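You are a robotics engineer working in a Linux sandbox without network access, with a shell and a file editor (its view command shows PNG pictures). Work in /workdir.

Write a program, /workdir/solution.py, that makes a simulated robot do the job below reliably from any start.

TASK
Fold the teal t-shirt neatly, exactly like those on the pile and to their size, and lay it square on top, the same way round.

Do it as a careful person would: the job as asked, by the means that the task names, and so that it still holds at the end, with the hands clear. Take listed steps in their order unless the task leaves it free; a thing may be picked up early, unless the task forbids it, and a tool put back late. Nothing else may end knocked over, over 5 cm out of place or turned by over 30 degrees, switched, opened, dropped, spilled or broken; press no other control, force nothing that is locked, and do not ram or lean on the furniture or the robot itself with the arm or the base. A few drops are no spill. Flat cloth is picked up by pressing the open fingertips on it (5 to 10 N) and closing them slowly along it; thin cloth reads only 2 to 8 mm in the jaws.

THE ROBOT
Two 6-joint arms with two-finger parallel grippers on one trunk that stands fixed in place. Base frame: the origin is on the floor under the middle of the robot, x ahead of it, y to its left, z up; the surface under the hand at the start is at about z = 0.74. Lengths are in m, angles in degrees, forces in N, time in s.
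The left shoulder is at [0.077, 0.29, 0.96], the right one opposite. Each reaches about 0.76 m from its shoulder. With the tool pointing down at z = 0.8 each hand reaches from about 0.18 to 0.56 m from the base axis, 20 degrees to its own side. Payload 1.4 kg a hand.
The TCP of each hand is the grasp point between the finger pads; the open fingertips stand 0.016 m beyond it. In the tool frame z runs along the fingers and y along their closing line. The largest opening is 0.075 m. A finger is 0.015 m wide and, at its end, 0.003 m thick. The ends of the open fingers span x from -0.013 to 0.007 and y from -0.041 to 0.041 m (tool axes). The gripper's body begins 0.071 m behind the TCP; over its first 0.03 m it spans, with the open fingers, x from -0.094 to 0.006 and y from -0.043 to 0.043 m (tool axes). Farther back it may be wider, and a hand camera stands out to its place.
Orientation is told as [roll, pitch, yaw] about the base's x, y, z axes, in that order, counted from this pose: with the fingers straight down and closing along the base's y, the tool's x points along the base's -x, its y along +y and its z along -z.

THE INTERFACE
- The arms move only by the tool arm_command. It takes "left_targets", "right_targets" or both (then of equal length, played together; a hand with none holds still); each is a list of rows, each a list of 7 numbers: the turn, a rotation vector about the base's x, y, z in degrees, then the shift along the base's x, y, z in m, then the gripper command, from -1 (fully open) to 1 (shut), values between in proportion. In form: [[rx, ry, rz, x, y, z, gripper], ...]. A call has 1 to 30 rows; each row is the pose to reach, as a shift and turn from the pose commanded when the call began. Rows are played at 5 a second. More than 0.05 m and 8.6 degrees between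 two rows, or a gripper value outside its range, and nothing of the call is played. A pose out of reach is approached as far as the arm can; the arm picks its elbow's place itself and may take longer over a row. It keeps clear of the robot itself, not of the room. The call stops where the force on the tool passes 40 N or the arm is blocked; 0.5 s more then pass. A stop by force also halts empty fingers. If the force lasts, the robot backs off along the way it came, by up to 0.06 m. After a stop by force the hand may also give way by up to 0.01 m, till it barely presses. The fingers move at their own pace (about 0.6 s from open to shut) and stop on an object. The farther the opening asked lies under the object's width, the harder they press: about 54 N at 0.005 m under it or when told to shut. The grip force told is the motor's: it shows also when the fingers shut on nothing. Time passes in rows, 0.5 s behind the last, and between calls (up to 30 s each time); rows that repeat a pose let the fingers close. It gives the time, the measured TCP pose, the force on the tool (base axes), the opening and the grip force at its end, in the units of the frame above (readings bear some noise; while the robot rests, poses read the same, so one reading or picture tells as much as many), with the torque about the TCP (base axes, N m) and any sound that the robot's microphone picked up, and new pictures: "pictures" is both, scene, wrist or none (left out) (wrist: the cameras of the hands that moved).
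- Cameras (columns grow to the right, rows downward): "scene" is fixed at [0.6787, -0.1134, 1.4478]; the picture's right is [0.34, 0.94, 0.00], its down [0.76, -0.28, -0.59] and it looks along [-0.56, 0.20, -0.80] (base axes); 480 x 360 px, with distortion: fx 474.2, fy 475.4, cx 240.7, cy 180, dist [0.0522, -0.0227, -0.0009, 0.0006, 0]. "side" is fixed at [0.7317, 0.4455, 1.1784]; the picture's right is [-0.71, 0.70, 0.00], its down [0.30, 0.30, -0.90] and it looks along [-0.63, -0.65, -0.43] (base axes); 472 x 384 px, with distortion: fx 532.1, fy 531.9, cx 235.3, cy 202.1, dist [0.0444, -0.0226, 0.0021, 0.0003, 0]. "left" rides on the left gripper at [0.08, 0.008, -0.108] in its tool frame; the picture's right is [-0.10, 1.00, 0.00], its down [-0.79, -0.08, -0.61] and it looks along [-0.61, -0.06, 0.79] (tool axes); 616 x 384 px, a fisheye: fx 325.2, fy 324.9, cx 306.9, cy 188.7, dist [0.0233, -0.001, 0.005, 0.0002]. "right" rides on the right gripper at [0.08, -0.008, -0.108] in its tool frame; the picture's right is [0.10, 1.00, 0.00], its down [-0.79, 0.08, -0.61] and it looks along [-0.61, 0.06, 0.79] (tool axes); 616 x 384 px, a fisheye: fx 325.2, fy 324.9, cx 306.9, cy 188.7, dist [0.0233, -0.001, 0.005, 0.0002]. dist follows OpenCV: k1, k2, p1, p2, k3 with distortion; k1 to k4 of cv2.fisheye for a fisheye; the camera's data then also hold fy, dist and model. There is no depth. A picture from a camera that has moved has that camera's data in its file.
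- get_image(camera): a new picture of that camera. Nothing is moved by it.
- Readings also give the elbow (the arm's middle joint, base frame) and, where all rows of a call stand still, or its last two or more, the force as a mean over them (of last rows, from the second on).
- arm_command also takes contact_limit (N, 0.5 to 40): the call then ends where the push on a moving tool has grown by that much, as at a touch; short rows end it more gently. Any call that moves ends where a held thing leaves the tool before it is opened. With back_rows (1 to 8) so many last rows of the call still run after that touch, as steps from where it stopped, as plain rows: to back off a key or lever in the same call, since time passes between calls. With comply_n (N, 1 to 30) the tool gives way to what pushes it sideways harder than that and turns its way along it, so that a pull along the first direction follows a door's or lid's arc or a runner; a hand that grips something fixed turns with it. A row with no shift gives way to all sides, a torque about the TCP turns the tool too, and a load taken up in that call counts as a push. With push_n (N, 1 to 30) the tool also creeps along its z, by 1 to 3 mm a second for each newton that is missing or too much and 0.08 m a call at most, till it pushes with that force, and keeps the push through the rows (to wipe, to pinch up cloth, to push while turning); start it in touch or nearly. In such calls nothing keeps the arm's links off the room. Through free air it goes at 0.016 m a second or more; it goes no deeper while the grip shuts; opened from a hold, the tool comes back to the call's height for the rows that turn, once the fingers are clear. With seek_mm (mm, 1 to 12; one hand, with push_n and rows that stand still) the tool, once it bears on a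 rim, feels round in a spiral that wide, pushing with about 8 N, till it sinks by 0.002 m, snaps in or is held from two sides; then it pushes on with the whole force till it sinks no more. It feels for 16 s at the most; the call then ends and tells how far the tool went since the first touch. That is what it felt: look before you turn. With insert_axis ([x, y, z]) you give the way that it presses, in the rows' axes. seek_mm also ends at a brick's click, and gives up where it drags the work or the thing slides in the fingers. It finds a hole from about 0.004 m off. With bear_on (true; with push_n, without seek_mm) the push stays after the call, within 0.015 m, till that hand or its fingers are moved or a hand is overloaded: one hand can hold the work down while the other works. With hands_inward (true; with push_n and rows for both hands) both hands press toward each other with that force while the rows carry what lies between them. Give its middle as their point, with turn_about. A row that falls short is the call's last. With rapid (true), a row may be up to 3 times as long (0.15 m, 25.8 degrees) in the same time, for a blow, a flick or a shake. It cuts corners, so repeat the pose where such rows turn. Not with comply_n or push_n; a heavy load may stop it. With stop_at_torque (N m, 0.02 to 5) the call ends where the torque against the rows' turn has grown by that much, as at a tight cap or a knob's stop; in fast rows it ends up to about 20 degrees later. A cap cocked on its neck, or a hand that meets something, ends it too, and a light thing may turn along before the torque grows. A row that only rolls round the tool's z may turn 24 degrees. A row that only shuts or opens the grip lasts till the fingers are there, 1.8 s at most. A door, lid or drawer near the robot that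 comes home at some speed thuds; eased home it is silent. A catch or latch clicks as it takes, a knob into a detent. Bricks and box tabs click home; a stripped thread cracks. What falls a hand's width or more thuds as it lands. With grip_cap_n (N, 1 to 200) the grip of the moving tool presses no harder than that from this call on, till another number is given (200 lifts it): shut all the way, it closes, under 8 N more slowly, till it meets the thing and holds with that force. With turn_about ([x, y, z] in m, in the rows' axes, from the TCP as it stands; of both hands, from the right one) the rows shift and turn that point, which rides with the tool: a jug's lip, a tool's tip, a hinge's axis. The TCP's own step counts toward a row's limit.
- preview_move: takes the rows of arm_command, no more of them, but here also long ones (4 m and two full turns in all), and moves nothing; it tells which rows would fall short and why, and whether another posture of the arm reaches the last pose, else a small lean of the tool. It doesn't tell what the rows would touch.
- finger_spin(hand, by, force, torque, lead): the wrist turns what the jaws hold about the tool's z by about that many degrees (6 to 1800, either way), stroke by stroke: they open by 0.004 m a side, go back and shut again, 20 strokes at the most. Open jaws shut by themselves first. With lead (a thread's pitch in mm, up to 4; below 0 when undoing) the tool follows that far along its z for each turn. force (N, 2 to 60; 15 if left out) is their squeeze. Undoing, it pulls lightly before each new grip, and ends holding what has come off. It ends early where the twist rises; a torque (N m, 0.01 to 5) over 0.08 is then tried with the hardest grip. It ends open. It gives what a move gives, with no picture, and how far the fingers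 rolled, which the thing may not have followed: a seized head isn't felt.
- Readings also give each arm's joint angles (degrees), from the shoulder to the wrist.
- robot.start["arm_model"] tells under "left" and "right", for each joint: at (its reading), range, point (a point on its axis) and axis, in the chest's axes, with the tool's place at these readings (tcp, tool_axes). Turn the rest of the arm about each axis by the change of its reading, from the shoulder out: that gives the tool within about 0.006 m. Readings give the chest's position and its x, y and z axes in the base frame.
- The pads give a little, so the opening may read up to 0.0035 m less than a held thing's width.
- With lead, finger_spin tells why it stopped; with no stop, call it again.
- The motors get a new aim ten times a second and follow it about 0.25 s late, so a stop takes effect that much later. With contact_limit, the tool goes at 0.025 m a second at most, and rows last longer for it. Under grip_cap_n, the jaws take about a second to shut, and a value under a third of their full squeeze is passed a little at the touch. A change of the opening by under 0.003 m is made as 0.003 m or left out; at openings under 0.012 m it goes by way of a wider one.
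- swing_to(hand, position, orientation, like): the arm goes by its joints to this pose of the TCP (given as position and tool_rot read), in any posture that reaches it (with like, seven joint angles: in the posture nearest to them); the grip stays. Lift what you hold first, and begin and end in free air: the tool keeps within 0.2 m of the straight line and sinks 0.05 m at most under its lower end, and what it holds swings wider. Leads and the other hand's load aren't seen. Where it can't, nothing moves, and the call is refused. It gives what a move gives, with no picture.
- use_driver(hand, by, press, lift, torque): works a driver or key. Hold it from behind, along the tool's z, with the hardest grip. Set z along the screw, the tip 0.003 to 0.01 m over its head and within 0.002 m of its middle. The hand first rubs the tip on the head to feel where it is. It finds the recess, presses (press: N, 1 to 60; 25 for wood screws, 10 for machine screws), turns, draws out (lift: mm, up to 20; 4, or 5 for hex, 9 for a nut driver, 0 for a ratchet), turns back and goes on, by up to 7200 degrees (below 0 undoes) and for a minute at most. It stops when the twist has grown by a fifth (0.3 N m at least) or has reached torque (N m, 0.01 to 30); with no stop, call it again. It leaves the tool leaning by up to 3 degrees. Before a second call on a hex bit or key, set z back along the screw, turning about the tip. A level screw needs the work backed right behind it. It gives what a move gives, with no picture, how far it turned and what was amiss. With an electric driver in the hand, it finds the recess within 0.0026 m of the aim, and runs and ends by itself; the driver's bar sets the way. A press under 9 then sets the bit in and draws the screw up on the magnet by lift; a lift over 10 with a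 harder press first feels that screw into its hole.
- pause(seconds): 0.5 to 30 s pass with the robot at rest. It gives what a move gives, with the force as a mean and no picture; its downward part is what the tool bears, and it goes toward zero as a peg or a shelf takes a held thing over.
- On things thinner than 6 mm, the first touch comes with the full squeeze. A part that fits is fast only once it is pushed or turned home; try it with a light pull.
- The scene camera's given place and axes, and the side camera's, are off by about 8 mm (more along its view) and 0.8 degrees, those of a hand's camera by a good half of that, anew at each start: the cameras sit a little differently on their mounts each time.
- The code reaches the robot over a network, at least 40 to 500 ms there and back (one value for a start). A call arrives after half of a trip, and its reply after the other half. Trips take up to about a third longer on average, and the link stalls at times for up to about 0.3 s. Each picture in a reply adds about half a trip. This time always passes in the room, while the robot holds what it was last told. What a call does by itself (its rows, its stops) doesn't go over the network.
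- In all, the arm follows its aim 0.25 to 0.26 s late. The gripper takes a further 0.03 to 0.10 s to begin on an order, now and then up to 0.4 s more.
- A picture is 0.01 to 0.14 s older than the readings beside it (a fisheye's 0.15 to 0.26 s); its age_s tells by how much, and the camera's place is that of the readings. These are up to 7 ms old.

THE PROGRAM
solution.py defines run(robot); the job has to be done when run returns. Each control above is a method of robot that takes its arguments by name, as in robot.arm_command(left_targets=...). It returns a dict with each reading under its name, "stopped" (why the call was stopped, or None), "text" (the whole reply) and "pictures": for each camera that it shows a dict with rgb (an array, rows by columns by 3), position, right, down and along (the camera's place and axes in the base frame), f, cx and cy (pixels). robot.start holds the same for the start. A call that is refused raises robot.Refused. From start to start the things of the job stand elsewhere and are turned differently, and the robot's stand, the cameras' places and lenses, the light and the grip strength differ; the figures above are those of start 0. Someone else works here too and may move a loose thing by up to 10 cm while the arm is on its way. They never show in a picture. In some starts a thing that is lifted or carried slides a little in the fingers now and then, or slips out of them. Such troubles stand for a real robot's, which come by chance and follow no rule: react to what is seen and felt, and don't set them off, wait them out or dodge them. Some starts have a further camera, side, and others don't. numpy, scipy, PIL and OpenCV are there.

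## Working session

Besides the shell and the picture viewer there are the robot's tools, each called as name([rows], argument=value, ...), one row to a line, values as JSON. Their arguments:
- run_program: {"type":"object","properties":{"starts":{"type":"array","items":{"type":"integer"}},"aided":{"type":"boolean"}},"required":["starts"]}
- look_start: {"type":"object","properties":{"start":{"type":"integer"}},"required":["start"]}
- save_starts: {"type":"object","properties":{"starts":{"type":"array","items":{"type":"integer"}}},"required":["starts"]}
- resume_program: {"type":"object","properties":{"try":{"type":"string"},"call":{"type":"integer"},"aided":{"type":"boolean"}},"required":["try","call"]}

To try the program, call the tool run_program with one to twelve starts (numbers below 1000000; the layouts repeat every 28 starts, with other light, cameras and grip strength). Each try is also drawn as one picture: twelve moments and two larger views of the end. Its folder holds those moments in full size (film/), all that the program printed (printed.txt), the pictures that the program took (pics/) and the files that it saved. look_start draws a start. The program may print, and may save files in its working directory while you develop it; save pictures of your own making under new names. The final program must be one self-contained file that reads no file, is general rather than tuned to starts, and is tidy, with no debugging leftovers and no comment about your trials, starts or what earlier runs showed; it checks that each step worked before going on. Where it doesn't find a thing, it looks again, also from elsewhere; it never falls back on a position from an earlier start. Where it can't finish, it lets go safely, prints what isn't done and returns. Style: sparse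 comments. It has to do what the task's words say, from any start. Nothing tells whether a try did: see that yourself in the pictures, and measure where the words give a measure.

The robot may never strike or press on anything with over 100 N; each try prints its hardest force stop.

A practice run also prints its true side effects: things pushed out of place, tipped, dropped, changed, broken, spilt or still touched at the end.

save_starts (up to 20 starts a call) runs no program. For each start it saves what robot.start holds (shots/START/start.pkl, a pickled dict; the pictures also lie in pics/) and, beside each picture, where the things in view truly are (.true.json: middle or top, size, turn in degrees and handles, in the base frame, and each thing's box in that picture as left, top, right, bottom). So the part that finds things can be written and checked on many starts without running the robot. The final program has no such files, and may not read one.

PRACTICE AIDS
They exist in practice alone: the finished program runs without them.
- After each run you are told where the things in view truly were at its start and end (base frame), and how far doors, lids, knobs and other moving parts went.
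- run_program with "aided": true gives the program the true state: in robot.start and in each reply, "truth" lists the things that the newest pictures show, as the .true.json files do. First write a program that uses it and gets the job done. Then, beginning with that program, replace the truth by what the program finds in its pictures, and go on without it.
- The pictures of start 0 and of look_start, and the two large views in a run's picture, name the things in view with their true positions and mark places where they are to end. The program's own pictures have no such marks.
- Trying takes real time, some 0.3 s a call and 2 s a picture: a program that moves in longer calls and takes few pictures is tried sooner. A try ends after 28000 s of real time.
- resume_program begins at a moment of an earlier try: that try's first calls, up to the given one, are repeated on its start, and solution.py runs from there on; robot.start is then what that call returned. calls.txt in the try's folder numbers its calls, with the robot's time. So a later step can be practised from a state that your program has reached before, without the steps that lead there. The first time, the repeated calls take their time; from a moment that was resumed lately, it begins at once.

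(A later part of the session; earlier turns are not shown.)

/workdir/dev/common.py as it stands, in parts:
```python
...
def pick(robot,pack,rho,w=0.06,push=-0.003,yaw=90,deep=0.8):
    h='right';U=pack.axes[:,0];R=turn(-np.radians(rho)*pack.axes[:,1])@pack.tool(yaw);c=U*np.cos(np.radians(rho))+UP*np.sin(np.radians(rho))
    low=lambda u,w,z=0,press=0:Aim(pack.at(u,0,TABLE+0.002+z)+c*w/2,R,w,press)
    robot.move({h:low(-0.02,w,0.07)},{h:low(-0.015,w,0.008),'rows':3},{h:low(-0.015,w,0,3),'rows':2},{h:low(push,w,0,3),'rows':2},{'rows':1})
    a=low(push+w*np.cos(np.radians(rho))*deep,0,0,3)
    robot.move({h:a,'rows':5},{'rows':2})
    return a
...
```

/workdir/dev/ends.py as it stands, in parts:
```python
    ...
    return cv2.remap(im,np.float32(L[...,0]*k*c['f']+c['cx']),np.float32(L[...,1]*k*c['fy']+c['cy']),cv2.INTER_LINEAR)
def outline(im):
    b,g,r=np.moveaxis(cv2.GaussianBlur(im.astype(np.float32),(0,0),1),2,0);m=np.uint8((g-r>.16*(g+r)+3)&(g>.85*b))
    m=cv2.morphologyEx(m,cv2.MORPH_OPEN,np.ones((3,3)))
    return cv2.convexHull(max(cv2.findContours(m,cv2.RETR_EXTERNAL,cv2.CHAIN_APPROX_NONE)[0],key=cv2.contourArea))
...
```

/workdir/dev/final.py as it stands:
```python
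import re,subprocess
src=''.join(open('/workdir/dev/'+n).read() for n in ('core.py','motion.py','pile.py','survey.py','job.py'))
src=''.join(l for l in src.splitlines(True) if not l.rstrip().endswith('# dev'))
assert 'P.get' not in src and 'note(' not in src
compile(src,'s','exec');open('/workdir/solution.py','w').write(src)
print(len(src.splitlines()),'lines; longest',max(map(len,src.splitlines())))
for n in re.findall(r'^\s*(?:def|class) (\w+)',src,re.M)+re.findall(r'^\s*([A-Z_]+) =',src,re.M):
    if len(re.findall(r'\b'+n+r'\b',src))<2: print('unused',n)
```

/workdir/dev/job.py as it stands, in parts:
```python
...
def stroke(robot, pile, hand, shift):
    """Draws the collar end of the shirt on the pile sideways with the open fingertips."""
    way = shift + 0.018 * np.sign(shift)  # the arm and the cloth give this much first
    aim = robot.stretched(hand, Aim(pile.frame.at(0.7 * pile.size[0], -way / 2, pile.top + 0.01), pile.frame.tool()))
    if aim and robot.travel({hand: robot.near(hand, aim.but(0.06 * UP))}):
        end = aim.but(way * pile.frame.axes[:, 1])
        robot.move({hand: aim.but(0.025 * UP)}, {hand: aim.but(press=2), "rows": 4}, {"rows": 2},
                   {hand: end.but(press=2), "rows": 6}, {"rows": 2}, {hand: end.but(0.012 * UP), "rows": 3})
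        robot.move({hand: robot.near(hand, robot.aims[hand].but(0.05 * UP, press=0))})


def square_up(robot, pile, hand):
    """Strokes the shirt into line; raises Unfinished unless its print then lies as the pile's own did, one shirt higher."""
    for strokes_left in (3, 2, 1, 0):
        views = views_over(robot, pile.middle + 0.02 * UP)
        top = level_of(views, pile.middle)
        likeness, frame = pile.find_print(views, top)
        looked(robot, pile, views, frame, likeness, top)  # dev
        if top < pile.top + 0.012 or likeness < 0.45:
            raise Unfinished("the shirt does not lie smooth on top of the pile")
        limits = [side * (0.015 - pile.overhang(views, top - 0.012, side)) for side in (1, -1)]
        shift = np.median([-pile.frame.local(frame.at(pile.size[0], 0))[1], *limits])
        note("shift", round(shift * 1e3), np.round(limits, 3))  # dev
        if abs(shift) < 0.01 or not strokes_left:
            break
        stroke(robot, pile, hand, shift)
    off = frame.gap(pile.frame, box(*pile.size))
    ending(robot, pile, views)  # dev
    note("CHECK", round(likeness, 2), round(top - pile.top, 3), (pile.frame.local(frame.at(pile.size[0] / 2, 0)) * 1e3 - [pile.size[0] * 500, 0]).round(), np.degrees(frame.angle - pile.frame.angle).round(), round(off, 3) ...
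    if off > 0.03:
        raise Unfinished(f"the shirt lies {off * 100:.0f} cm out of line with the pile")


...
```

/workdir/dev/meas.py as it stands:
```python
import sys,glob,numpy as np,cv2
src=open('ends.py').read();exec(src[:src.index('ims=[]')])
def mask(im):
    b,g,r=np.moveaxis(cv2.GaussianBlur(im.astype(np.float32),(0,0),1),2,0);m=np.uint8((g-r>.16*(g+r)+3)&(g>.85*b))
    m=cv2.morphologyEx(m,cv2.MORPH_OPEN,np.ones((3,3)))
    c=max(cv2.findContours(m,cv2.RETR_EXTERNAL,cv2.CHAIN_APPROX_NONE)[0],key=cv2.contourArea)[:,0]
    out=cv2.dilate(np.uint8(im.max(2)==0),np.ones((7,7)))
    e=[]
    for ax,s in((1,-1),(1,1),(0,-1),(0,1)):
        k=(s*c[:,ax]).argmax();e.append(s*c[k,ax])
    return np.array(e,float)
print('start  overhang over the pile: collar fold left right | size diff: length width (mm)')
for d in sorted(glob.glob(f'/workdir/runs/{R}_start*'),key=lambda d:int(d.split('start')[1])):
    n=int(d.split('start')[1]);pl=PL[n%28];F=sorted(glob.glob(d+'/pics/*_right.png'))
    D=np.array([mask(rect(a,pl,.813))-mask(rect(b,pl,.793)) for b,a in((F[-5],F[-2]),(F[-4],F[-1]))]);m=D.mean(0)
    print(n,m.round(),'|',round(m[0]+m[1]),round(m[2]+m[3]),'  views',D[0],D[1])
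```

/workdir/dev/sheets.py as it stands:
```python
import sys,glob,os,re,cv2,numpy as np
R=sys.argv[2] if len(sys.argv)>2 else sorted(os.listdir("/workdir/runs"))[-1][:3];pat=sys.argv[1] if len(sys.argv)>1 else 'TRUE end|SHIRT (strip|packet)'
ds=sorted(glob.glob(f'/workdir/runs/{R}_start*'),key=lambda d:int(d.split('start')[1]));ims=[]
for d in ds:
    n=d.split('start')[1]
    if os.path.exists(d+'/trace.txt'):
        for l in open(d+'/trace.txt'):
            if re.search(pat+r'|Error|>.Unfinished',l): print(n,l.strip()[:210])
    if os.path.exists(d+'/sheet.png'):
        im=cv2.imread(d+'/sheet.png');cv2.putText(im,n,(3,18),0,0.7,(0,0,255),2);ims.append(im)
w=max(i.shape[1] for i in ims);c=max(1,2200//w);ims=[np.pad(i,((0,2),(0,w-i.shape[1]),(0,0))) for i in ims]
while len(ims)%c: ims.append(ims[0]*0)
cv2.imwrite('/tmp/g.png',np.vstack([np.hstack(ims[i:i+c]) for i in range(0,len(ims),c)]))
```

run_program(starts=[0,2,5,6,9,13,16,19,21,24,25,27], aided=true)

```text
start 0: the program ran to its end; ended at 332 s after 114 calls; force stops 0; side effects: none; picture: runs/061_start0/film.png
truly, at the start (base frame, m): teal t-shirt middle [0.448, 0.027, 0.742], its own corners (two of the hem, then the upper outer ends) [[0.228, -0.154, 0.742], [0.206, 0.178, 0.742], [0.545, 0.287, 0.743], [0.58, -0.217, 0.743]], the middle of its top edge [0.65, 0.041, 0.742], 100% lying open; folded teal t-shirt middle [0.368, -0.428, 0.792], turned -64.0 degrees; folded teal t-shirt middle [0.378, -0.43, 0.771], turned -63.0 degrees; folded teal t-shirt middle [0.37, -0.428, 0.75], turned -66.0 degrees
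truly, at the end (base frame, m): teal t-shirt middle [0.355, -0.422, 0.815], its own corners (two of the hem, then the upper outer ends) [[0.429, -0.367, 0.812], [0.453, -0.382, 0.806], [0.378, -0.371, 0.817], [0.425, -0.436, 0.818]], the middle of its top edge [0.451, -0.37, 0.808], 27% lying open; folded teal t-shirt middle [0.368, -0.428, 0.792], turned -64.0 degrees; folded teal t-shirt middle [0.378, -0.43, 0.771], turned -63.0 degrees; folded teal t-shirt middle [0.37, -0.428, 0.75], turned -66.0 degrees

start 2: the program ran to its end; ended at 349 s after 114 calls; force stops 0; side effects: none; picture: runs/061_start2/film.png
truly, at the start (base frame, m): teal t-shirt middle [0.555, 0.153, 0.742], its own corners (two of the hem, then the upper outer ends) [[0.351, -0.046, 0.742], [0.301, 0.283, 0.742], [0.631, 0.419, 0.743], [0.706, -0.08, 0.743]], the middle of its top edge [0.756, 0.183, 0.742], 100% lying open; folded teal t-shirt middle [0.562, -0.273, 0.792], turned -106.0 degrees; folded teal t-shirt middle [0.571, -0.281, 0.771], turned -105.0 degrees; folded teal t-shirt middle [0.566, -0.273, 0.75], turned -107.0 degrees
truly, at the end (base frame, m): teal t-shirt middle [0.56, -0.267, 0.815], its own corners (two of the hem, then the upper outer ends) [[0.661, -0.271, 0.819], [0.655, -0.279, 0.818], [0.602, -0.257, 0.818], [0.589, -0.325, 0.809]], the middle of its top edge [0.659, -0.293, 0.817], 25% lying open; folded teal t-shirt middle [0.562, -0.273, 0.792], turned -106.0 degrees; folded teal t-shirt middle [0.571, -0.281, 0.771], turned -105.0 degrees; folded teal t-shirt middle [0.566, -0.273, 0.75], turned -107.0 degrees

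start 5: the program ran to its end; ended at 332 s after 99 calls; force stops 0; side effects: none; picture: runs/061_start5/film.png
truly, at the start (base frame, m): teal t-shirt middle [0.485, 0.113, 0.742], its own corners (two of the hem, then the upper outer ends) [[0.255, -0.055, 0.742], [0.252, 0.278, 0.742], [0.597, 0.366, 0.743], [0.602, -0.138, 0.743]], the middle of its top edge [0.688, 0.115, 0.742], 100% lying open; folded teal t-shirt middle [0.334, -0.321, 0.792], turned -74.0 degrees; folded teal t-shirt middle [0.346, -0.319, 0.771], turned -72.0 degrees; folded teal t-shirt middle [0.338, -0.313, 0.75], turned -75.0 degrees
truly, at the end (base frame, m): teal t-shirt middle [0.321, -0.325, 0.815], its own corners (two of the hem, then the upper outer ends) [[0.404, -0.283, 0.807], [0.433, -0.337, 0.807], [0.36, -0.273, 0.823], [0.386, -0.352, 0.814]], the middle of its top edge [0.426, -0.302, 0.804], 27% lying open; folded teal t-shirt middle [0.334, -0.321, 0.792], turned -74.0 degrees; folded teal t-shirt middle [0.346, -0.319, 0.771], turned -72.0 degrees; folded teal t-shirt middle [0.338, -0.313, 0.75], turned -75.0 degrees

start 6: the program ran to its end; ended at 316 s after 112 calls; force stops 0; side effects: none; picture: runs/061_start6/film.png
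truly, at the start (base frame, m): teal t-shirt middle [0.513, -0.094, 0.742], its own corners (two of the hem, then the upper outer ends) [[0.283, -0.263, 0.742], [0.28, 0.07, 0.742], [0.625, 0.16, 0.743], [0.631, -0.345, 0.743]], the middle of its top edge [0.716, -0.092, 0.742], 100% lying open; folded teal t-shirt middle [0.525, -0.467, 0.792], turned -84.0 degrees
truly, at the end (base frame, m): teal t-shirt middle [0.514, -0.456, 0.815], its own corners (two of the hem, then the upper outer ends) [[0.608, -0.409, 0.808], [0.601, -0.427, 0.814], [0.545, -0.411, 0.821], [0.584, -0.487, 0.812]], the middle of its top edge [0.626, -0.454, 0.805], 26% lying open; folded teal t-shirt middle [0.525, -0.467, 0.792], turned -84.0 degrees; folded teal t-shirt middle [0.538, -0.463, 0.771], turned -83.0 degrees; folded teal t-shirt middle [0.531, -0.46, 0.75], turned -86.0 degrees

start 9: the program ran to its end; ended at 357 s after 114 calls; force stops 0; side effects: none; picture: runs/061_start9/film.png
truly, at the start (base frame, m): teal t-shirt middle [0.464, 0.131, 0.742], its own corners (two of the hem, then the upper outer ends) [[0.25, -0.057, 0.742], [0.218, 0.275, 0.742], [0.554, 0.394, 0.743], [0.603, -0.109, 0.743]], the middle of its top edge [0.666, 0.151, 0.742], 100% lying open; folded teal t-shirt middle [0.523, -0.334, 0.792], turned -98.0 degrees; folded teal t-shirt middle [0.533, -0.343, 0.771], turned -97.0 degrees; folded teal t-shirt middle [0.527, -0.338, 0.75], turned -100.0 degrees
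truly, at the end (base frame, m): teal t-shirt middle [0.515, -0.339, 0.816], its own corners (two of the hem, then the upper outer ends) [[0.606, -0.374, 0.807], [0.595, -0.381, 0.808], [0.567, -0.316, 0.816], [0.559, -0.403, 0.813]], the middle of its top edge [0.621, -0.352, 0.813], 24% lying open; folded teal t-shirt middle [0.523, -0.334, 0.792], turned -98.0 degrees; folded teal t-shirt middle [0.533, -0.343, 0.771], turned -97.0 degrees; folded teal t-shirt middle [0.527, -0.338, 0.75], turned -100.0 degrees

start 13: the program ran to its end; ended at 372 s after 127 calls; force stops 0; side effects: none; picture: runs/061_start13/film.png
truly, at the start (base frame, m): teal t-shirt middle [0.474, 0.005, 0.742], its own corners (two of the hem, then the upper outer ends) [[0.231, -0.144, 0.742], [0.255, 0.188, 0.742], [0.607, 0.249, 0.743], [0.57, -0.255, 0.743]], the middle of its top edge [0.676, -0.009, 0.742], 100% lying open; folded teal t-shirt middle [0.479, -0.452, 0.792], turned -64.0 degrees; folded teal t-shirt middle [0.489, -0.453, 0.771], turned -63.0 degrees; folded teal t-shirt middle [0.481, -0.451, 0.75], turned -65.0 degrees
truly, at the end (base frame, m): teal t-shirt middle [0.483, -0.456, 0.815], its own corners (two of the hem, then the upper outer ends) [[0.56, -0.39, 0.814], [0.612, -0.446, 0.807], [0.508, -0.419, 0.815], [0.548, -0.483, 0.813]], the middle of its top edge [0.571, -0.412, 0.808], 26% lying open; folded teal t-shirt middle [0.479, -0.452, 0.792], turned -64.0 degrees; folded teal t-shirt middle [0.489, -0.453, 0.771], turned -63.0 degrees; folded teal t-shirt middle [0.481, -0.451, 0.75], turned -65.0 degrees

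start 16: the program ran to its end; ended at 326 s after 114 calls; force stops 0; side effects: none; picture: runs/061_start16/film.png
truly, at the start (base frame, m): teal t-shirt middle [0.574, 0.123, 0.742], its own corners (two of the hem, then the upper outer ends) [[0.373, -0.08, 0.742], [0.318, 0.249, 0.742], [0.646, 0.391, 0.743], [0.729, -0.107, 0.743]], the middle of its top edge [0.774, 0.156, 0.742], 100% lying open; folded teal t-shirt middle [0.559, -0.318, 0.792], turned -67.0 degrees
truly, at the end (base frame, m): teal t-shirt middle [0.549, -0.319, 0.815], its own corners (two of the hem, then the upper outer ends) [[0.631, -0.254, 0.807], [0.647, -0.299, 0.812], [0.58, -0.267, 0.817], [0.614, -0.356, 0.813]], the middle of its top edge [0.65, -0.277, 0.804], 26% lying open; folded teal t-shirt middle [0.559, -0.318, 0.792], turned -67.0 degrees; folded teal t-shirt middle [0.569, -0.32, 0.771], turned -66.0 degrees; folded teal t-shirt middle [0.562, -0.315, 0.75], turned -68.0 degrees

start 19: the program ran to its end; ended at 362 s after 114 calls; force stops 0; side effects: none; picture: runs/061_start19/film.png
truly, at the start (base frame, m): teal t-shirt middle [0.486, -0.007, 0.742], its own corners (two of the hem, then the upper outer ends) [[0.239, -0.149, 0.742], [0.273, 0.182, 0.742], [0.626, 0.233, 0.743], [0.575, -0.27, 0.743]], the middle of its top edge [0.688, -0.027, 0.742], 100% lying open; folded teal t-shirt middle [0.295, -0.397, 0.792], turned -90.0 degrees; folded teal t-shirt middle [0.308, -0.398, 0.771], turned -89.0 degrees; folded teal t-shirt middle [0.3, -0.395, 0.75], turned -91.0 degrees
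truly, at the end (base frame, m): teal t-shirt middle [0.284, -0.394, 0.815], its own corners (two of the hem, then the upper outer ends) [[0.374, -0.335, 0.809], [0.393, -0.407, 0.811], [0.321, -0.379, 0.812], [0.347, -0.433, 0.815]], the middle of its top edge [0.389, -0.402, 0.811], 27% lying open; folded teal t-shirt middle [0.295, -0.397, 0.792], turned -90.0 degrees; folded teal t-shirt middle [0.308, -0.398, 0.771], turned -89.0 degrees; folded teal t-shirt middle [0.3, -0.395, 0.75], turned -91.0 degrees

start 21: the program ran to its end; ended at 328 s after 113 calls; force stops 0; side effects: none; picture: runs/061_start21/film.png
truly, at the start (base frame, m): teal t-shirt middle [0.516, 0.046, 0.742], its own corners (two of the hem, then the upper outer ends) [[0.282, -0.117, 0.742], [0.287, 0.215, 0.742], [0.635, 0.296, 0.743], [0.627, -0.208, 0.743]], the middle of its top edge [0.719, 0.043, 0.742], 100% lying open; folded teal t-shirt middle [0.482, -0.425, 0.792], turned -104.0 degrees; folded teal t-shirt middle [0.491, -0.435, 0.771], turned -103.0 degrees; folded teal t-shirt middle [0.486, -0.427, 0.75], turned -105.0 degrees
truly, at the end (base frame, m): teal t-shirt middle [0.476, -0.426, 0.814], its own corners (two of the hem, then the upper outer ends) [[0.568, -0.44, 0.816], [0.568, -0.459, 0.817], [0.535, -0.395, 0.817], [0.52, -0.493, 0.812]], the middle of its top edge [0.58, -0.456, 0.809], 26% lying open; folded teal t-shirt middle [0.482, -0.425, 0.792], turned -104.0 degrees; folded teal t-shirt middle [0.491, -0.435, 0.771], turned -103.0 degrees; folded teal t-shirt middle [0.486, -0.427, 0.75], turned -105.0 degrees

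start 24: the program ran to its end; ended at 318 s after 114 calls; force stops 0; side effects: none; picture: runs/061_start24/film.png
truly, at the start (base frame, m): teal t-shirt middle [0.49, 0.125, 0.742], its own corners (two of the hem, then the upper outer ends) [[0.265, -0.05, 0.742], [0.252, 0.283, 0.742], [0.595, 0.382, 0.743], [0.614, -0.123, 0.743]], the middle of its top edge [0.693, 0.133, 0.742], 100% lying open; folded teal t-shirt middle [0.476, -0.351, 0.792], turned -117.0 degrees; folded teal t-shirt middle [0.483, -0.353, 0.771], turned -116.0 degrees; folded teal t-shirt middle [0.479, -0.345, 0.75], turned -119.0 degrees
truly, at the end (base frame, m): teal t-shirt middle [0.469, -0.345, 0.815], its own corners (two of the hem, then the upper outer ends) [[0.564, -0.373, 0.813], [0.527, -0.408, 0.807], [0.539, -0.342, 0.816], [0.514, -0.403, 0.814]], the middle of its top edge [0.567, -0.396, 0.804], 27% lying open; folded teal t-shirt middle [0.476, -0.351, 0.792], turned -117.0 degrees; folded teal t-shirt middle [0.483, -0.353, 0.771], turned -116.0 degrees; folded teal t-shirt middle [0.479, -0.345, 0.75], turned -119.0 degrees

start 25: the program ran to its end; ended at 337 s after 114 calls; force stops 0; side effects: none; picture: runs/061_start25/film.png
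truly, at the start (base frame, m): teal t-shirt middle [0.423, -0.094, 0.742], its own corners (two of the hem, then the upper outer ends) [[0.223, -0.298, 0.742], [0.167, 0.031, 0.742], [0.493, 0.174, 0.743], [0.579, -0.323, 0.743]], the middle of its top edge [0.623, -0.06, 0.742], 100% lying open; folded teal t-shirt middle [0.469, -0.533, 0.792], turned -109.0 degrees; folded teal t-shirt middle [0.477, -0.54, 0.771], turned -107.0 degrees; folded teal t-shirt middle [0.472, -0.531, 0.75], turned -110.0 degrees
truly, at the end (base frame, m): teal t-shirt middle [0.475, -0.535, 0.817], its own corners (two of the hem, then the upper outer ends) [[0.578, -0.542, 0.81], [0.57, -0.58, 0.815], [0.515, -0.504, 0.815], [0.503, -0.603, 0.81]], the middle of its top edge [0.578, -0.564, 0.815], 25% lying open; folded teal t-shirt middle [0.469, -0.533, 0.792], turned -109.0 degrees; folded teal t-shirt middle [0.477, -0.54, 0.771], turned -108.0 degrees; folded teal t-shirt middle [0.472, -0.531, 0.75], turned -110.0 degrees

start 27: the program ran to its end; ended at 325 s after 107 calls; force stops 0; side effects: none; picture: runs/061_start27/film.png
truly, at the start (base frame, m): teal t-shirt middle [0.494, -0.035, 0.742], its own corners (two of the hem, then the upper outer ends) [[0.303, -0.247, 0.742], [0.233, 0.079, 0.742], [0.553, 0.236, 0.743], [0.659, -0.257, 0.743]], the middle of its top edge [0.692, 0.008, 0.742], 100% lying open; folded teal t-shirt middle [0.453, -0.531, 0.792], turned -67.0 degrees; folded teal t-shirt middle [0.463, -0.533, 0.771], turned -66.0 degrees; folded teal t-shirt middle [0.456, -0.528, 0.75], turned -69.0 degrees
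truly, at the end (base frame, m): teal t-shirt middle [0.444, -0.532, 0.815], its own corners (two of the hem, then the upper outer ends) [[0.53, -0.491, 0.814], [0.547, -0.502, 0.812], [0.46, -0.5, 0.817], [0.492, -0.563, 0.811]], the middle of its top edge [0.546, -0.494, 0.813], 26% lying open; folded teal t-shirt middle [0.453, -0.531, 0.792], turned -67.0 degrees; folded teal t-shirt middle [0.463, -0.533, 0.771], turned -66.0 degrees; folded teal t-shirt middle [0.456, -0.528, 0.75], turned -69.0 degrees
```

```bash
cd /workdir/dev; python3 final.py; python3 sheets.py 'LOOK' 061 | sed 's/> LOOK//' | tr -s ' '
```

```text
1253 lines; longest 146
unused run
0 0.96 print 25 c [-10 16] neck [99 31] sh [-65 122] fold [-80 79] hem [37 8] top 0.836
0 0.95 print 8 c [-9 11] neck [100 16] sh [-81 108] fold [-81 78] hem [28 4] top 0.836
2 0.95 print 24 c [-5 11] neck [96 29] sh [-69 99] fold [-78 81] hem [34 23] top 0.84
2 0.88 print 2 c [-4 5] neck [99 8] sh [-91 96] fold [-79 78] hem [29 20] top 0.842
5 0.96 print -10 c [-14 0] neck [94 -7] sh [-104 94] fold [-80 79] hem [ 17 -43] top 0.836
6 0.95 print 14 c [-11 14] neck [101 11] sh [-80 114] fold [-70 80] hem [50 34] top 0.842
6 0.94 print 4 c [-10 12] neck [102 2] sh [-88 109] fold [-71 80] hem [49 32] top 0.842
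9 0.95 print -25 c [ -8 -12] neck [ 99 -24] sh [-110 66] fold [-69 67] hem [-32 -42] top 0.834
9 0.95 print -6 c [-7 -6] neck [100 -4] sh [-88 84] fold [-71 69] hem [-28 -37] top 0.839
13 0.94 print -23 c [ 1 -13] neck [101 -25] sh [-97 85] fold [-85 71] hem [ 16 -56] top 0.833
13 0.95 print -12 c [ 2 -8] neck [101 -10] sh [-96 90] fold [-83 72] hem [ 19 -52] top 0.842
13 0.94 print -4 c [ 2 -5] neck [100 -4] sh [-95 90] fold [-82 73] hem [ 20 -53] top 0.843
16 0.96 print -21 c [-12 -5] neck [ 97 -18] sh [-111 80] fold [-76 82] hem [ 21 -22] top 0.837
16 0.97 print -2 c [-10 3] neck [100 2] sh [-91 90] fold [-75 83] hem [ 31 -17] top 0.834
19 0.95 print 19 c [-12 13] neck [96 24] sh [-64 119] fold [-80 77] hem [65 10] top 0.837
19 0.92 print -12 c [-11 3] neck [94 -5] sh [-94 103] fold [-81 75] hem [ 62 -10] top 0.841
21 0.95 print -25 c [-7 -7] neck [104 -18] sh [-114 79] fold [-82 75] hem [ 4 -14] top 0.833
21 0.95 print -10 c [-6 -2] neck [103 -6] sh [-100 92] fold [-80 75] hem [ 6 -12] top 0.835
24 0.96 print 24 c [-9 10] neck [104 24] sh [-76 115] fold [-75 82] hem [ 25 -17] top 0.833
24 0.90 print -2 c [-9 2] neck [102 1] sh [-98 103] fold [-75 82] hem [ 20 -28] top 0.837
25 0.97 print 30 c [ 4 15] neck [111 32] sh [-50 117] fold [-79 77] hem [43 -2] top 0.834
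25 0.93 print -6 c [6 0] neck [113 6] sh [-69 97] fold [-88 67] hem [ 27 -12] top 0.836
27 0.96 print -17 c [-10 -2] neck [100 -18] sh [-105 79] fold [-81 81] hem [ 4 -13] top 0.838
27 0.95 print 2 c [-9 3] neck [100 -2] sh [-89 96] fold [-80 82] hem [ 7 -10] top 0.835
```

View /tmp/g.png

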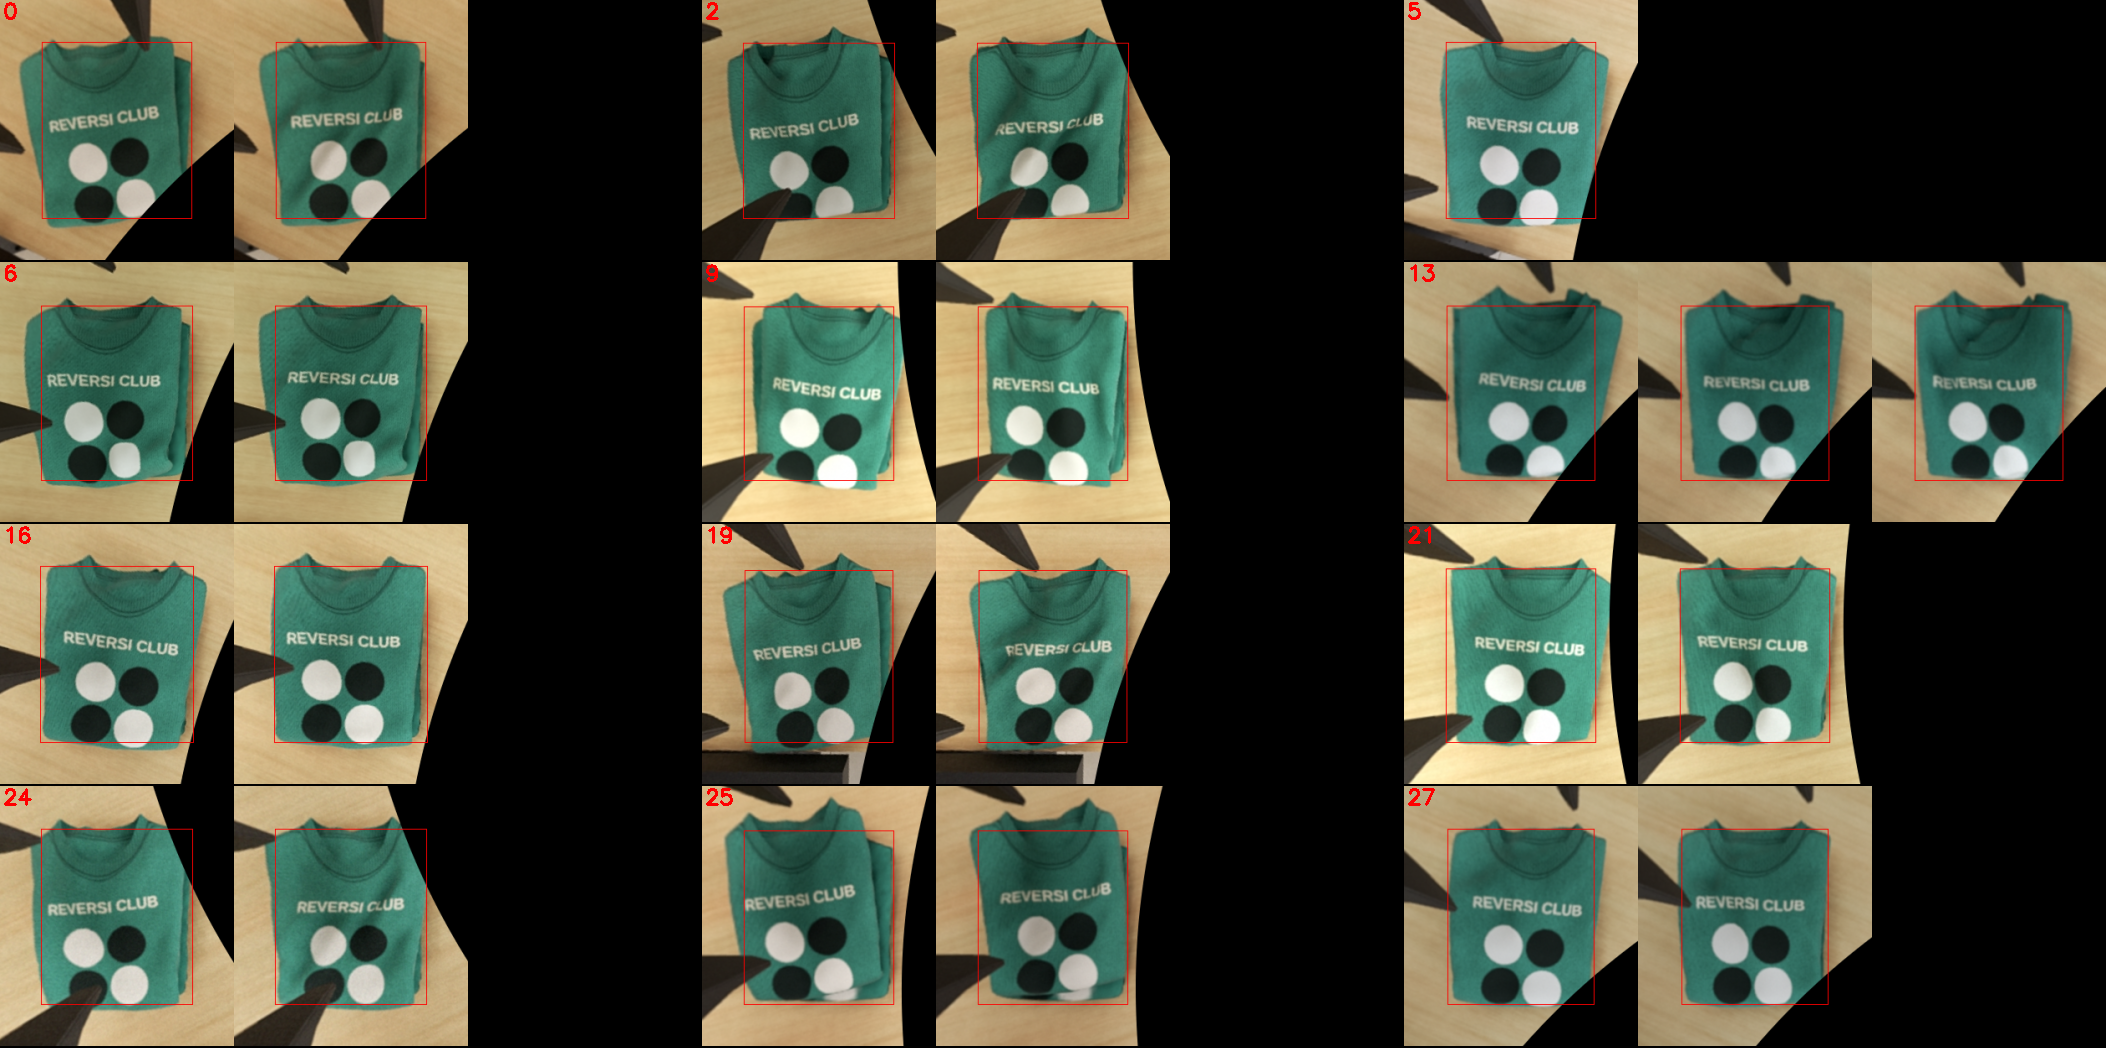

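```bash
cd /workdir/dev; sed -i 's/way = shift + 0.018 \* np.sign(shift)/way = shift + 0.014 * np.sign(shift)/; s/if abs(shift) < 0.01 or not strokes_left/if abs(shift) < 0.012 or not strokes_left/' job.py; python3 final.py; cp ../solution.py old/final_062.py; diff old/final_055.py ../solution.py; sed -i "s/F=sorted(glob.glob(d+'\/pics\/\*_right.png'))/F=pick(d)/" ends.py meas.py; python3 - <<'E'
s=open('ends.py').read()
s=s.replace("def outline(im):","""def pick(d):
    F=sorted(glob.glob(d+'/pics/*_right.png'));k=int(sorted(glob.glob(d+'/pics/*_left.png'))[-1].split('/')[-1][:3])
    return [f for f in F if int(f.split('/')[-1][:3])<k]+F[-2:]
def outline(im):""")
open('ends.py','w').write(s)
E
python3 meas.py 056 | cut -c1-50
```

```text
1253 lines; longest 146
unused run
613a614,620
>     def overhang(self, views, z, side):
>         """How far the cloth on a level stands out over one side of the pile's collar end."""
>         points, way = rims(views, z)
>         u, v = (self.frame.local(points) * [1 / self.size[0], side] - [0, self.size[1] / 2]).T
>         beside = (u > 0.6) & (u < 1) & (np.abs(v) < 0.05) & (side * way @ self.frame.axes[:, 1] > 0.03)
>         return np.percentile(v[beside], 80) if beside.sum() > 5 else 0.0
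> 
1163,1167c1170,1193
< def check_stack(robot, pile):
<     """Raises Unfinished unless the print on top lies as the pile's own did, one shirt higher."""
<     views = views_over(robot, pile.middle + 0.02 * UP)
<     top = level_of(views, pile.middle)
<     likeness, frame = pile.find_print(views, top)
---
> def stroke(robot, pile, hand, shift):
>     """Draws the collar end of the shirt on the pile sideways with the open fingertips."""
>     way = shift + 0.014 * np.sign(shift)  # the arm and the cloth give this much first
>     aim = robot.stretched(hand, Aim(pile.frame.at(0.7 * pile.size[0], -way / 2, pile.top + 0.01), pile.frame.tool()))
>     if aim and robot.travel({hand: robot.near(hand, aim.but(0.06 * UP))}):
>         end = aim.but(way * pile.frame.axes[:, 1])
>         robot.move({hand: aim.but(0.025 * UP)}, {hand: aim.but(press=2), "rows": 4}, {"rows": 2},
>                    {hand: end.but(press=2), "rows": 6}, {"rows": 2}, {hand: end.but(0.012 * UP), "rows": 3})
>         robot.move({hand: robot.near(hand, robot.aims[hand].but(0.05 * UP, press=0))})
> 
> 
> def square_up(robot, pile, hand):
>     """Strokes the shirt into line; raises Unfinished unless its print then lies as the pile's own did, one shirt higher."""
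>     for strokes_left in (3, 2, 1, 0):
>         views = views_over(robot, pile.middle + 0.02 * UP)
>         top = level_of(views, pile.middle)
>         likeness, frame = pile.find_print(views, top)
>         if top < pile.top + 0.012 or likeness < 0.45:
>             raise Unfinished("the shirt does not lie smooth on top of the pile")
>         limits = [side * (0.015 - pile.overhang(views, top - 0.012, side)) for side in (1, -1)]
>         shift = np.median([-pile.frame.local(frame.at(pile.size[0], 0))[1], *limits])
>         if abs(shift) < 0.012 or not strokes_left:
>             break
>         stroke(robot, pile, hand, shift)
1169,1170d1194
<     if top < pile.top + 0.012 or likeness < 0.45:
<         raise Unfinished("the shirt does not lie smooth on top of the pile")
1211c1235
<                     return check_stack(robot, pile)
---
>                     return square_up(robot, pile, hand)
start  overhang over the pile: collar fold left ri
2052 [-9. 16.  6.  8.] | 7 14   views [-8. 16.  9.
2053 [-5. 13. -1. 10.] | 8 8   views [-5. 13. -1. 
2054 [ 2. -0. 10. -5.] | 1 5   views [ 6. -2. 12. 
2055 [ 0. -0.  5.  0.] | 0 5   views [0. 0. 9. 0.]
2056 [-2. 10.  6. -3.] | 8 4   views [-2.  8.  7. 
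2057 [14. -4.  9.  4.] | 9 14   views [17. -5. 13.
2058 [12. -4.  9. -3.] | 8 6   views [13. -5. 15. 
2059 [ 5. 22.  8. -1.] | 28 8   views [ 5. 23. 18.
2060 [ 2.  6.  4. -6.] | 8 -2   views [ 3.  5.  6.
2061 [13.  8. 10. -3.] | 22 8   views [15.  8. 14.
2062 [ 7. 10.  9. -4.] | 16 5   views [ 8.  7. 11.
2063 [-1.  6.  8. -2.] | 6 6   views [ 0.  7. 12. 
```

run_program(starts=[2064,2065,2066,2067,2068,2069,2070,2071,2072,2073,2074,2075])

```text
start 2064: the program ran to its end; ended at 303 s after 105 calls; force stops 0; side effects: none; picture: runs/062_start2064/film.png
truly, at the start (base frame, m): teal t-shirt middle [0.458, 0.11, 0.742], its own corners (two of the hem, then the upper outer ends) [[0.201, -0.013, 0.742], [0.259, 0.314, 0.742], [0.615, 0.338, 0.743], [0.527, -0.159, 0.743]], the middle of its top edge [0.658, 0.074, 0.742], 100% lying open; folded teal t-shirt middle [0.356, -0.314, 0.792], turned -99.0 degrees; folded teal t-shirt middle [0.366, -0.323, 0.771], turned -98.0 degrees; folded teal t-shirt middle [0.36, -0.318, 0.75], turned -100.0 degrees
truly, at the end (base frame, m): teal t-shirt middle [0.355, -0.309, 0.815], its own corners (two of the hem, then the upper outer ends) [[0.466, -0.295, 0.813], [0.461, -0.351, 0.813], [0.406, -0.285, 0.819], [0.395, -0.359, 0.815]], the middle of its top edge [0.459, -0.324, 0.822], 26% lying open; folded teal t-shirt middle [0.355, -0.313, 0.792], turned -99.0 degrees; folded teal t-shirt middle [0.366, -0.323, 0.771], turned -98.0 degrees; folded teal t-shirt middle [0.36, -0.318, 0.75], turned -100.0 degrees
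The t-shirt lies folded on the pile.

start 2065: the program ran to its end; ended at 286 s after 104 calls; force stops 0; side effects: none; picture: runs/062_start2065/film.png
truly, at the start (base frame, m): teal t-shirt middle [0.516, 0.046, 0.742], its own corners (two of the hem, then the upper outer ends) [[0.282, -0.117, 0.742], [0.287, 0.216, 0.742], [0.634, 0.297, 0.743], [0.627, -0.208, 0.743]], the middle of its top edge [0.719, 0.043, 0.742], 100% lying open; folded teal t-shirt middle [0.482, -0.425, 0.792], turned -104.0 degrees; folded teal t-shirt middle [0.491, -0.435, 0.771], turned -103.0 degrees; folded teal t-shirt middle [0.486, -0.427, 0.75], turned -105.0 degrees
truly, at the end (base frame, m): teal t-shirt middle [0.473, -0.415, 0.814], its own corners (two of the hem, then the upper outer ends) [[0.578, -0.424, 0.817], [0.572, -0.481, 0.813], [0.517, -0.395, 0.816], [0.508, -0.479, 0.818]], the middle of its top edge [0.577, -0.444, 0.817], 26% lying open; folded teal t-shirt middle [0.482, -0.425, 0.792], turned -104.0 degrees; folded teal t-shirt middle [0.491, -0.435, 0.771], turned -103.0 degrees; folded teal t-shirt middle [0.486, -0.427, 0.75], turned -105.0 degrees
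The t-shirt lies folded on the pile.

start 2066: the program ran to its end; ended at 306 s after 105 calls; force stops 0; side effects: none; picture: runs/062_start2066/film.png
truly, at the start (base frame, m): teal t-shirt middle [0.519, 0.052, 0.742], its own corners (two of the hem, then the upper outer ends) [[0.304, -0.134, 0.742], [0.274, 0.197, 0.742], [0.609, 0.313, 0.743], [0.656, -0.189, 0.743]], the middle of its top edge [0.721, 0.071, 0.742], 100% lying open; folded teal t-shirt middle [0.488, -0.308, 0.792], turned -85.0 degrees; folded teal t-shirt middle [0.5, -0.304, 0.771], turned -84.0 degrees; folded teal t-shirt middle [0.494, -0.301, 0.75], turned -87.0 degrees
truly, at the end (base frame, m): teal t-shirt middle [0.486, -0.304, 0.814], its own corners (two of the hem, then the upper outer ends) [[0.574, -0.283, 0.812], [0.601, -0.336, 0.812], [0.539, -0.26, 0.823], [0.54, -0.326, 0.812]], the middle of its top edge [0.594, -0.314, 0.808], 27% lying open; folded teal t-shirt middle [0.488, -0.308, 0.792], turned -85.0 degrees; folded teal t-shirt middle [0.5, -0.304, 0.771], turned -84.0 degrees; folded teal t-shirt middle [0.494, -0.301, 0.75], turned -87.0 degrees
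The t-shirt lies folded on the pile.

start 2067: the program ran to its end; ended at 301 s after 104 calls; force stops 0; side effects: none; picture: runs/062_start2067/film.png
truly, at the start (base frame, m): teal t-shirt middle [0.537, 0.06, 0.742], its own corners (two of the hem, then the upper outer ends) [[0.266, -0.029, 0.742], [0.366, 0.289, 0.742], [0.723, 0.266, 0.743], [0.57, -0.215, 0.743]], the middle of its top edge [0.73, -0.001, 0.742], 100% lying open; folded teal t-shirt middle [0.377, -0.344, 0.792], turned -91.0 degrees; folded teal t-shirt middle [0.388, -0.346, 0.771], turned -90.0 degrees; folded teal t-shirt middle [0.381, -0.343, 0.75], turned -93.0 degrees
truly, at the end (base frame, m): teal t-shirt middle [0.358, -0.34, 0.815], its own corners (two of the hem, then the upper outer ends) [[0.449, -0.326, 0.811], [0.453, -0.352, 0.811], [0.4, -0.296, 0.818], [0.412, -0.399, 0.812]], the middle of its top edge [0.472, -0.34, 0.804], 27% lying open; folded teal t-shirt middle [0.377, -0.344, 0.792], turned -91.0 degrees; folded teal t-shirt middle [0.388, -0.346, 0.771], turned -90.0 degrees; folded teal t-shirt middle [0.381, -0.343, 0.75], turned -93.0 degrees
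The t-shirt lies folded on the pile.

start 2068: the program ran to its end; ended at 311 s after 105 calls; force stops 0; side effects: none; picture: runs/062_start2068/film.png
truly, at the start (base frame, m): teal t-shirt middle [0.49, 0.125, 0.742], its own corners (two of the hem, then the upper outer ends) [[0.265, -0.05, 0.742], [0.252, 0.283, 0.742], [0.595, 0.382, 0.743], [0.614, -0.123, 0.743]], the middle of its top edge [0.693, 0.133, 0.742], 100% lying open; folded teal t-shirt middle [0.476, -0.351, 0.792], turned -117.0 degrees; folded teal t-shirt middle [0.483, -0.353, 0.771], turned -116.0 degrees; folded teal t-shirt middle [0.479, -0.345, 0.75], turned -119.0 degrees
truly, at the end (base frame, m): teal t-shirt middle [0.476, -0.35, 0.815], its own corners (two of the hem, then the upper outer ends) [[0.583, -0.387, 0.81], [0.558, -0.42, 0.819], [0.54, -0.335, 0.818], [0.505, -0.404, 0.814]], the middle of its top edge [0.571, -0.394, 0.817], 27% lying open; folded teal t-shirt middle [0.476, -0.351, 0.792], turned -117.0 degrees; folded teal t-shirt middle [0.483, -0.353, 0.771], turned -116.0 degrees; folded teal t-shirt middle [0.479, -0.345, 0.75], turned -119.0 degrees
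The t-shirt lies folded on the pile.

start 2069: the program ran to its end; ended at 306 s after 105 calls; force stops 0; side effects: none; picture: runs/062_start2069/film.png
truly, at the start (base frame, m): teal t-shirt middle [0.423, -0.094, 0.742], its own corners (two of the hem, then the upper outer ends) [[0.223, -0.298, 0.742], [0.167, 0.031, 0.742], [0.493, 0.174, 0.743], [0.579, -0.323, 0.743]], the middle of its top edge [0.623, -0.06, 0.742], 100% lying open; folded teal t-shirt middle [0.469, -0.533, 0.792], turned -109.0 degrees; folded teal t-shirt middle [0.477, -0.54, 0.771], turned -107.0 degrees; folded teal t-shirt middle [0.472, -0.531, 0.75], turned -110.0 degrees
truly, at the end (base frame, m): teal t-shirt middle [0.466, -0.53, 0.815], its own corners (two of the hem, then the upper outer ends) [[0.559, -0.539, 0.813], [0.563, -0.572, 0.814], [0.508, -0.487, 0.815], [0.496, -0.602, 0.811]], the middle of its top edge [0.572, -0.554, 0.81], 26% lying open; folded teal t-shirt middle [0.468, -0.533, 0.792], turned -108.0 degrees; folded teal t-shirt middle [0.477, -0.54, 0.771], turned -107.0 degrees; folded teal t-shirt middle [0.472, -0.531, 0.75], turned -110.0 degrees
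The t-shirt lies folded on the pile.

start 2070: the program ran to its end; ended at 302 s after 105 calls; force stops 0; side effects: none; picture: runs/062_start2070/film.png
truly, at the start (base frame, m): teal t-shirt middle [0.44, 0.123, 0.742], its own corners (two of the hem, then the upper outer ends) [[0.227, -0.066, 0.742], [0.193, 0.265, 0.742], [0.529, 0.385, 0.743], [0.58, -0.117, 0.743]], the middle of its top edge [0.642, 0.143, 0.742], 100% lying open; folded teal t-shirt middle [0.401, -0.319, 0.792], turned -110.0 degrees; folded teal t-shirt middle [0.408, -0.326, 0.771], turned -108.0 degrees; folded teal t-shirt middle [0.404, -0.317, 0.75], turned -111.0 degrees
truly, at the end (base frame, m): teal t-shirt middle [0.39, -0.314, 0.815], its own corners (two of the hem, then the upper outer ends) [[0.491, -0.345, 0.812], [0.478, -0.347, 0.814], [0.425, -0.309, 0.821], [0.427, -0.383, 0.814]], the middle of its top edge [0.496, -0.343, 0.815], 26% lying open; folded teal t-shirt middle [0.4, -0.319, 0.792], turned -110.0 degrees; folded teal t-shirt middle [0.408, -0.326, 0.771], turned -108.0 degrees; folded teal t-shirt middle [0.404, -0.316, 0.75], turned -111.0 degrees
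The t-shirt lies folded on the pile.

start 2071: the program ran to its end; ended at 271 s after 98 calls; force stops 0; side effects: none; picture: runs/062_start2071/film.png
truly, at the start (base frame, m): teal t-shirt middle [0.494, -0.035, 0.742], its own corners (two of the hem, then the upper outer ends) [[0.303, -0.247, 0.742], [0.233, 0.079, 0.742], [0.553, 0.236, 0.743], [0.659, -0.257, 0.743]], the middle of its top edge [0.692, 0.008, 0.742], 100% lying open; folded teal t-shirt middle [0.453, -0.531, 0.792], turned -67.0 degrees; folded teal t-shirt middle [0.463, -0.533, 0.771], turned -66.0 degrees; folded teal t-shirt middle [0.456, -0.528, 0.75], turned -69.0 degrees
truly, at the end (base frame, m): teal t-shirt middle [0.443, -0.53, 0.814], its own corners (two of the hem, then the upper outer ends) [[0.525, -0.475, 0.815], [0.533, -0.501, 0.814], [0.466, -0.477, 0.816], [0.513, -0.561, 0.811]], the middle of its top edge [0.548, -0.491, 0.805], 26% lying open; folded teal t-shirt middle [0.453, -0.531, 0.792], turned -67.0 degrees; folded teal t-shirt middle [0.463, -0.533, 0.771], turned -66.0 degrees; folded teal t-shirt middle [0.456, -0.528, 0.75], turned -69.0 degrees
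The t-shirt lies folded on the pile.

start 2072: the program ran to its end; ended at 322 s after 105 calls; force stops 0; side effects: none; picture: runs/062_start2072/film.png
truly, at the start (base frame, m): teal t-shirt middle [0.448, 0.027, 0.742], its own corners (two of the hem, then the upper outer ends) [[0.228, -0.155, 0.742], [0.206, 0.178, 0.742], [0.546, 0.287, 0.743], [0.58, -0.217, 0.743]], the middle of its top edge [0.65, 0.041, 0.742], 100% lying open; folded teal t-shirt middle [0.368, -0.428, 0.792], turned -64.0 degrees; folded teal t-shirt middle [0.378, -0.43, 0.771], turned -63.0 degrees; folded teal t-shirt middle [0.37, -0.428, 0.75], turned -66.0 degrees
truly, at the end (base frame, m): teal t-shirt middle [0.363, -0.432, 0.817], its own corners (two of the hem, then the upper outer ends) [[0.418, -0.374, 0.809], [0.467, -0.431, 0.807], [0.402, -0.387, 0.812], [0.436, -0.434, 0.821]], the middle of its top edge [0.46, -0.401, 0.804], 27% lying open; folded teal t-shirt middle [0.368, -0.428, 0.792], turned -64.0 degrees; folded teal t-shirt middle [0.378, -0.43, 0.771], turned -63.0 degrees; folded teal t-shirt middle [0.37, -0.428, 0.75], turned -66.0 degrees
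The t-shirt lies folded on the pile.

start 2073: the program ran to its end; ended at 302 s after 105 calls; force stops 0; side effects: none; picture: runs/062_start2073/film.png
truly, at the start (base frame, m): teal t-shirt middle [0.503, 0.077, 0.742], its own corners (two of the hem, then the upper outer ends) [[0.309, -0.132, 0.742], [0.243, 0.195, 0.742], [0.566, 0.347, 0.743], [0.665, -0.148, 0.743]], the middle of its top edge [0.702, 0.117, 0.742], 100% lying open; folded teal t-shirt middle [0.385, -0.306, 0.792], turned -118.0 degrees; folded teal t-shirt middle [0.391, -0.308, 0.771], turned -117.0 degrees; folded teal t-shirt middle [0.388, -0.301, 0.75], turned -119.0 degrees
truly, at the end (base frame, m): teal t-shirt middle [0.389, -0.304, 0.815], its own corners (two of the hem, then the upper outer ends) [[0.481, -0.339, 0.816], [0.477, -0.357, 0.811], [0.447, -0.294, 0.822], [0.421, -0.368, 0.811]], the middle of its top edge [0.475, -0.364, 0.814], 26% lying open; folded teal t-shirt middle [0.382, -0.305, 0.792], turned -118.0 degrees; folded teal t-shirt middle [0.391, -0.308, 0.771], turned -117.0 degrees; folded teal t-shirt middle [0.388, -0.301, 0.75], turned -119.0 degrees
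The t-shirt lies folded on the pile.

start 2074: the program ran to its end; ended at 345 s after 106 calls; force stops 0; side effects: none; picture: runs/062_start2074/film.png
truly, at the start (base frame, m): teal t-shirt middle [0.555, 0.153, 0.742], its own corners (two of the hem, then the upper outer ends) [[0.351, -0.046, 0.742], [0.301, 0.283, 0.742], [0.631, 0.42, 0.743], [0.706, -0.079, 0.743]], the middle of its top edge [0.756, 0.183, 0.742], 100% lying open; folded teal t-shirt middle [0.562, -0.272, 0.792], turned -106.0 degrees; folded teal t-shirt middle [0.571, -0.281, 0.771], turned -105.0 degrees; folded teal t-shirt middle [0.566, -0.272, 0.75], turned -107.0 degrees
truly, at the end (base frame, m): teal t-shirt middle [0.552, -0.27, 0.815], its own corners (two of the hem, then the upper outer ends) [[0.655, -0.295, 0.813], [0.637, -0.307, 0.81], [0.591, -0.262, 0.816], [0.572, -0.319, 0.812]], the middle of its top edge [0.657, -0.293, 0.82], 25% lying open; folded teal t-shirt middle [0.562, -0.272, 0.792], turned -106.0 degrees; folded teal t-shirt middle [0.571, -0.281, 0.771], turned -105.0 degrees; folded teal t-shirt middle [0.566, -0.272, 0.75], turned -107.0 degrees
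The t-shirt lies folded on the pile.

start 2075: the program ran to its end; ended at 331 s after 105 calls; force stops 0; side effects: none; picture: runs/062_start2075/film.png
truly, at the start (base frame, m): teal t-shirt middle [0.432, 0.071, 0.742], its own corners (two of the hem, then the upper outer ends) [[0.187, -0.075, 0.742], [0.215, 0.257, 0.742], [0.568, 0.313, 0.743], [0.525, -0.19, 0.743]], the middle of its top edge [0.634, 0.054, 0.742], 100% lying open; folded teal t-shirt middle [0.345, -0.4, 0.792], turned -115.0 degrees; folded teal t-shirt middle [0.351, -0.403, 0.771], turned -114.0 degrees; folded teal t-shirt middle [0.348, -0.394, 0.75], turned -117.0 degrees
truly, at the end (base frame, m): teal t-shirt middle [0.332, -0.387, 0.815], its own corners (two of the hem, then the upper outer ends) [[0.423, -0.408, 0.813], [0.42, -0.453, 0.807], [0.404, -0.382, 0.823], [0.352, -0.457, 0.816]], the middle of its top edge [0.432, -0.432, 0.804], 27% lying open; folded teal t-shirt middle [0.345, -0.4, 0.792], turned -115.0 degrees; folded teal t-shirt middle [0.351, -0.403, 0.771], turned -114.0 degrees; folded teal t-shirt middle [0.348, -0.394, 0.75], turned -117.0 degrees
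The t-shirt lies folded on the pile.
```

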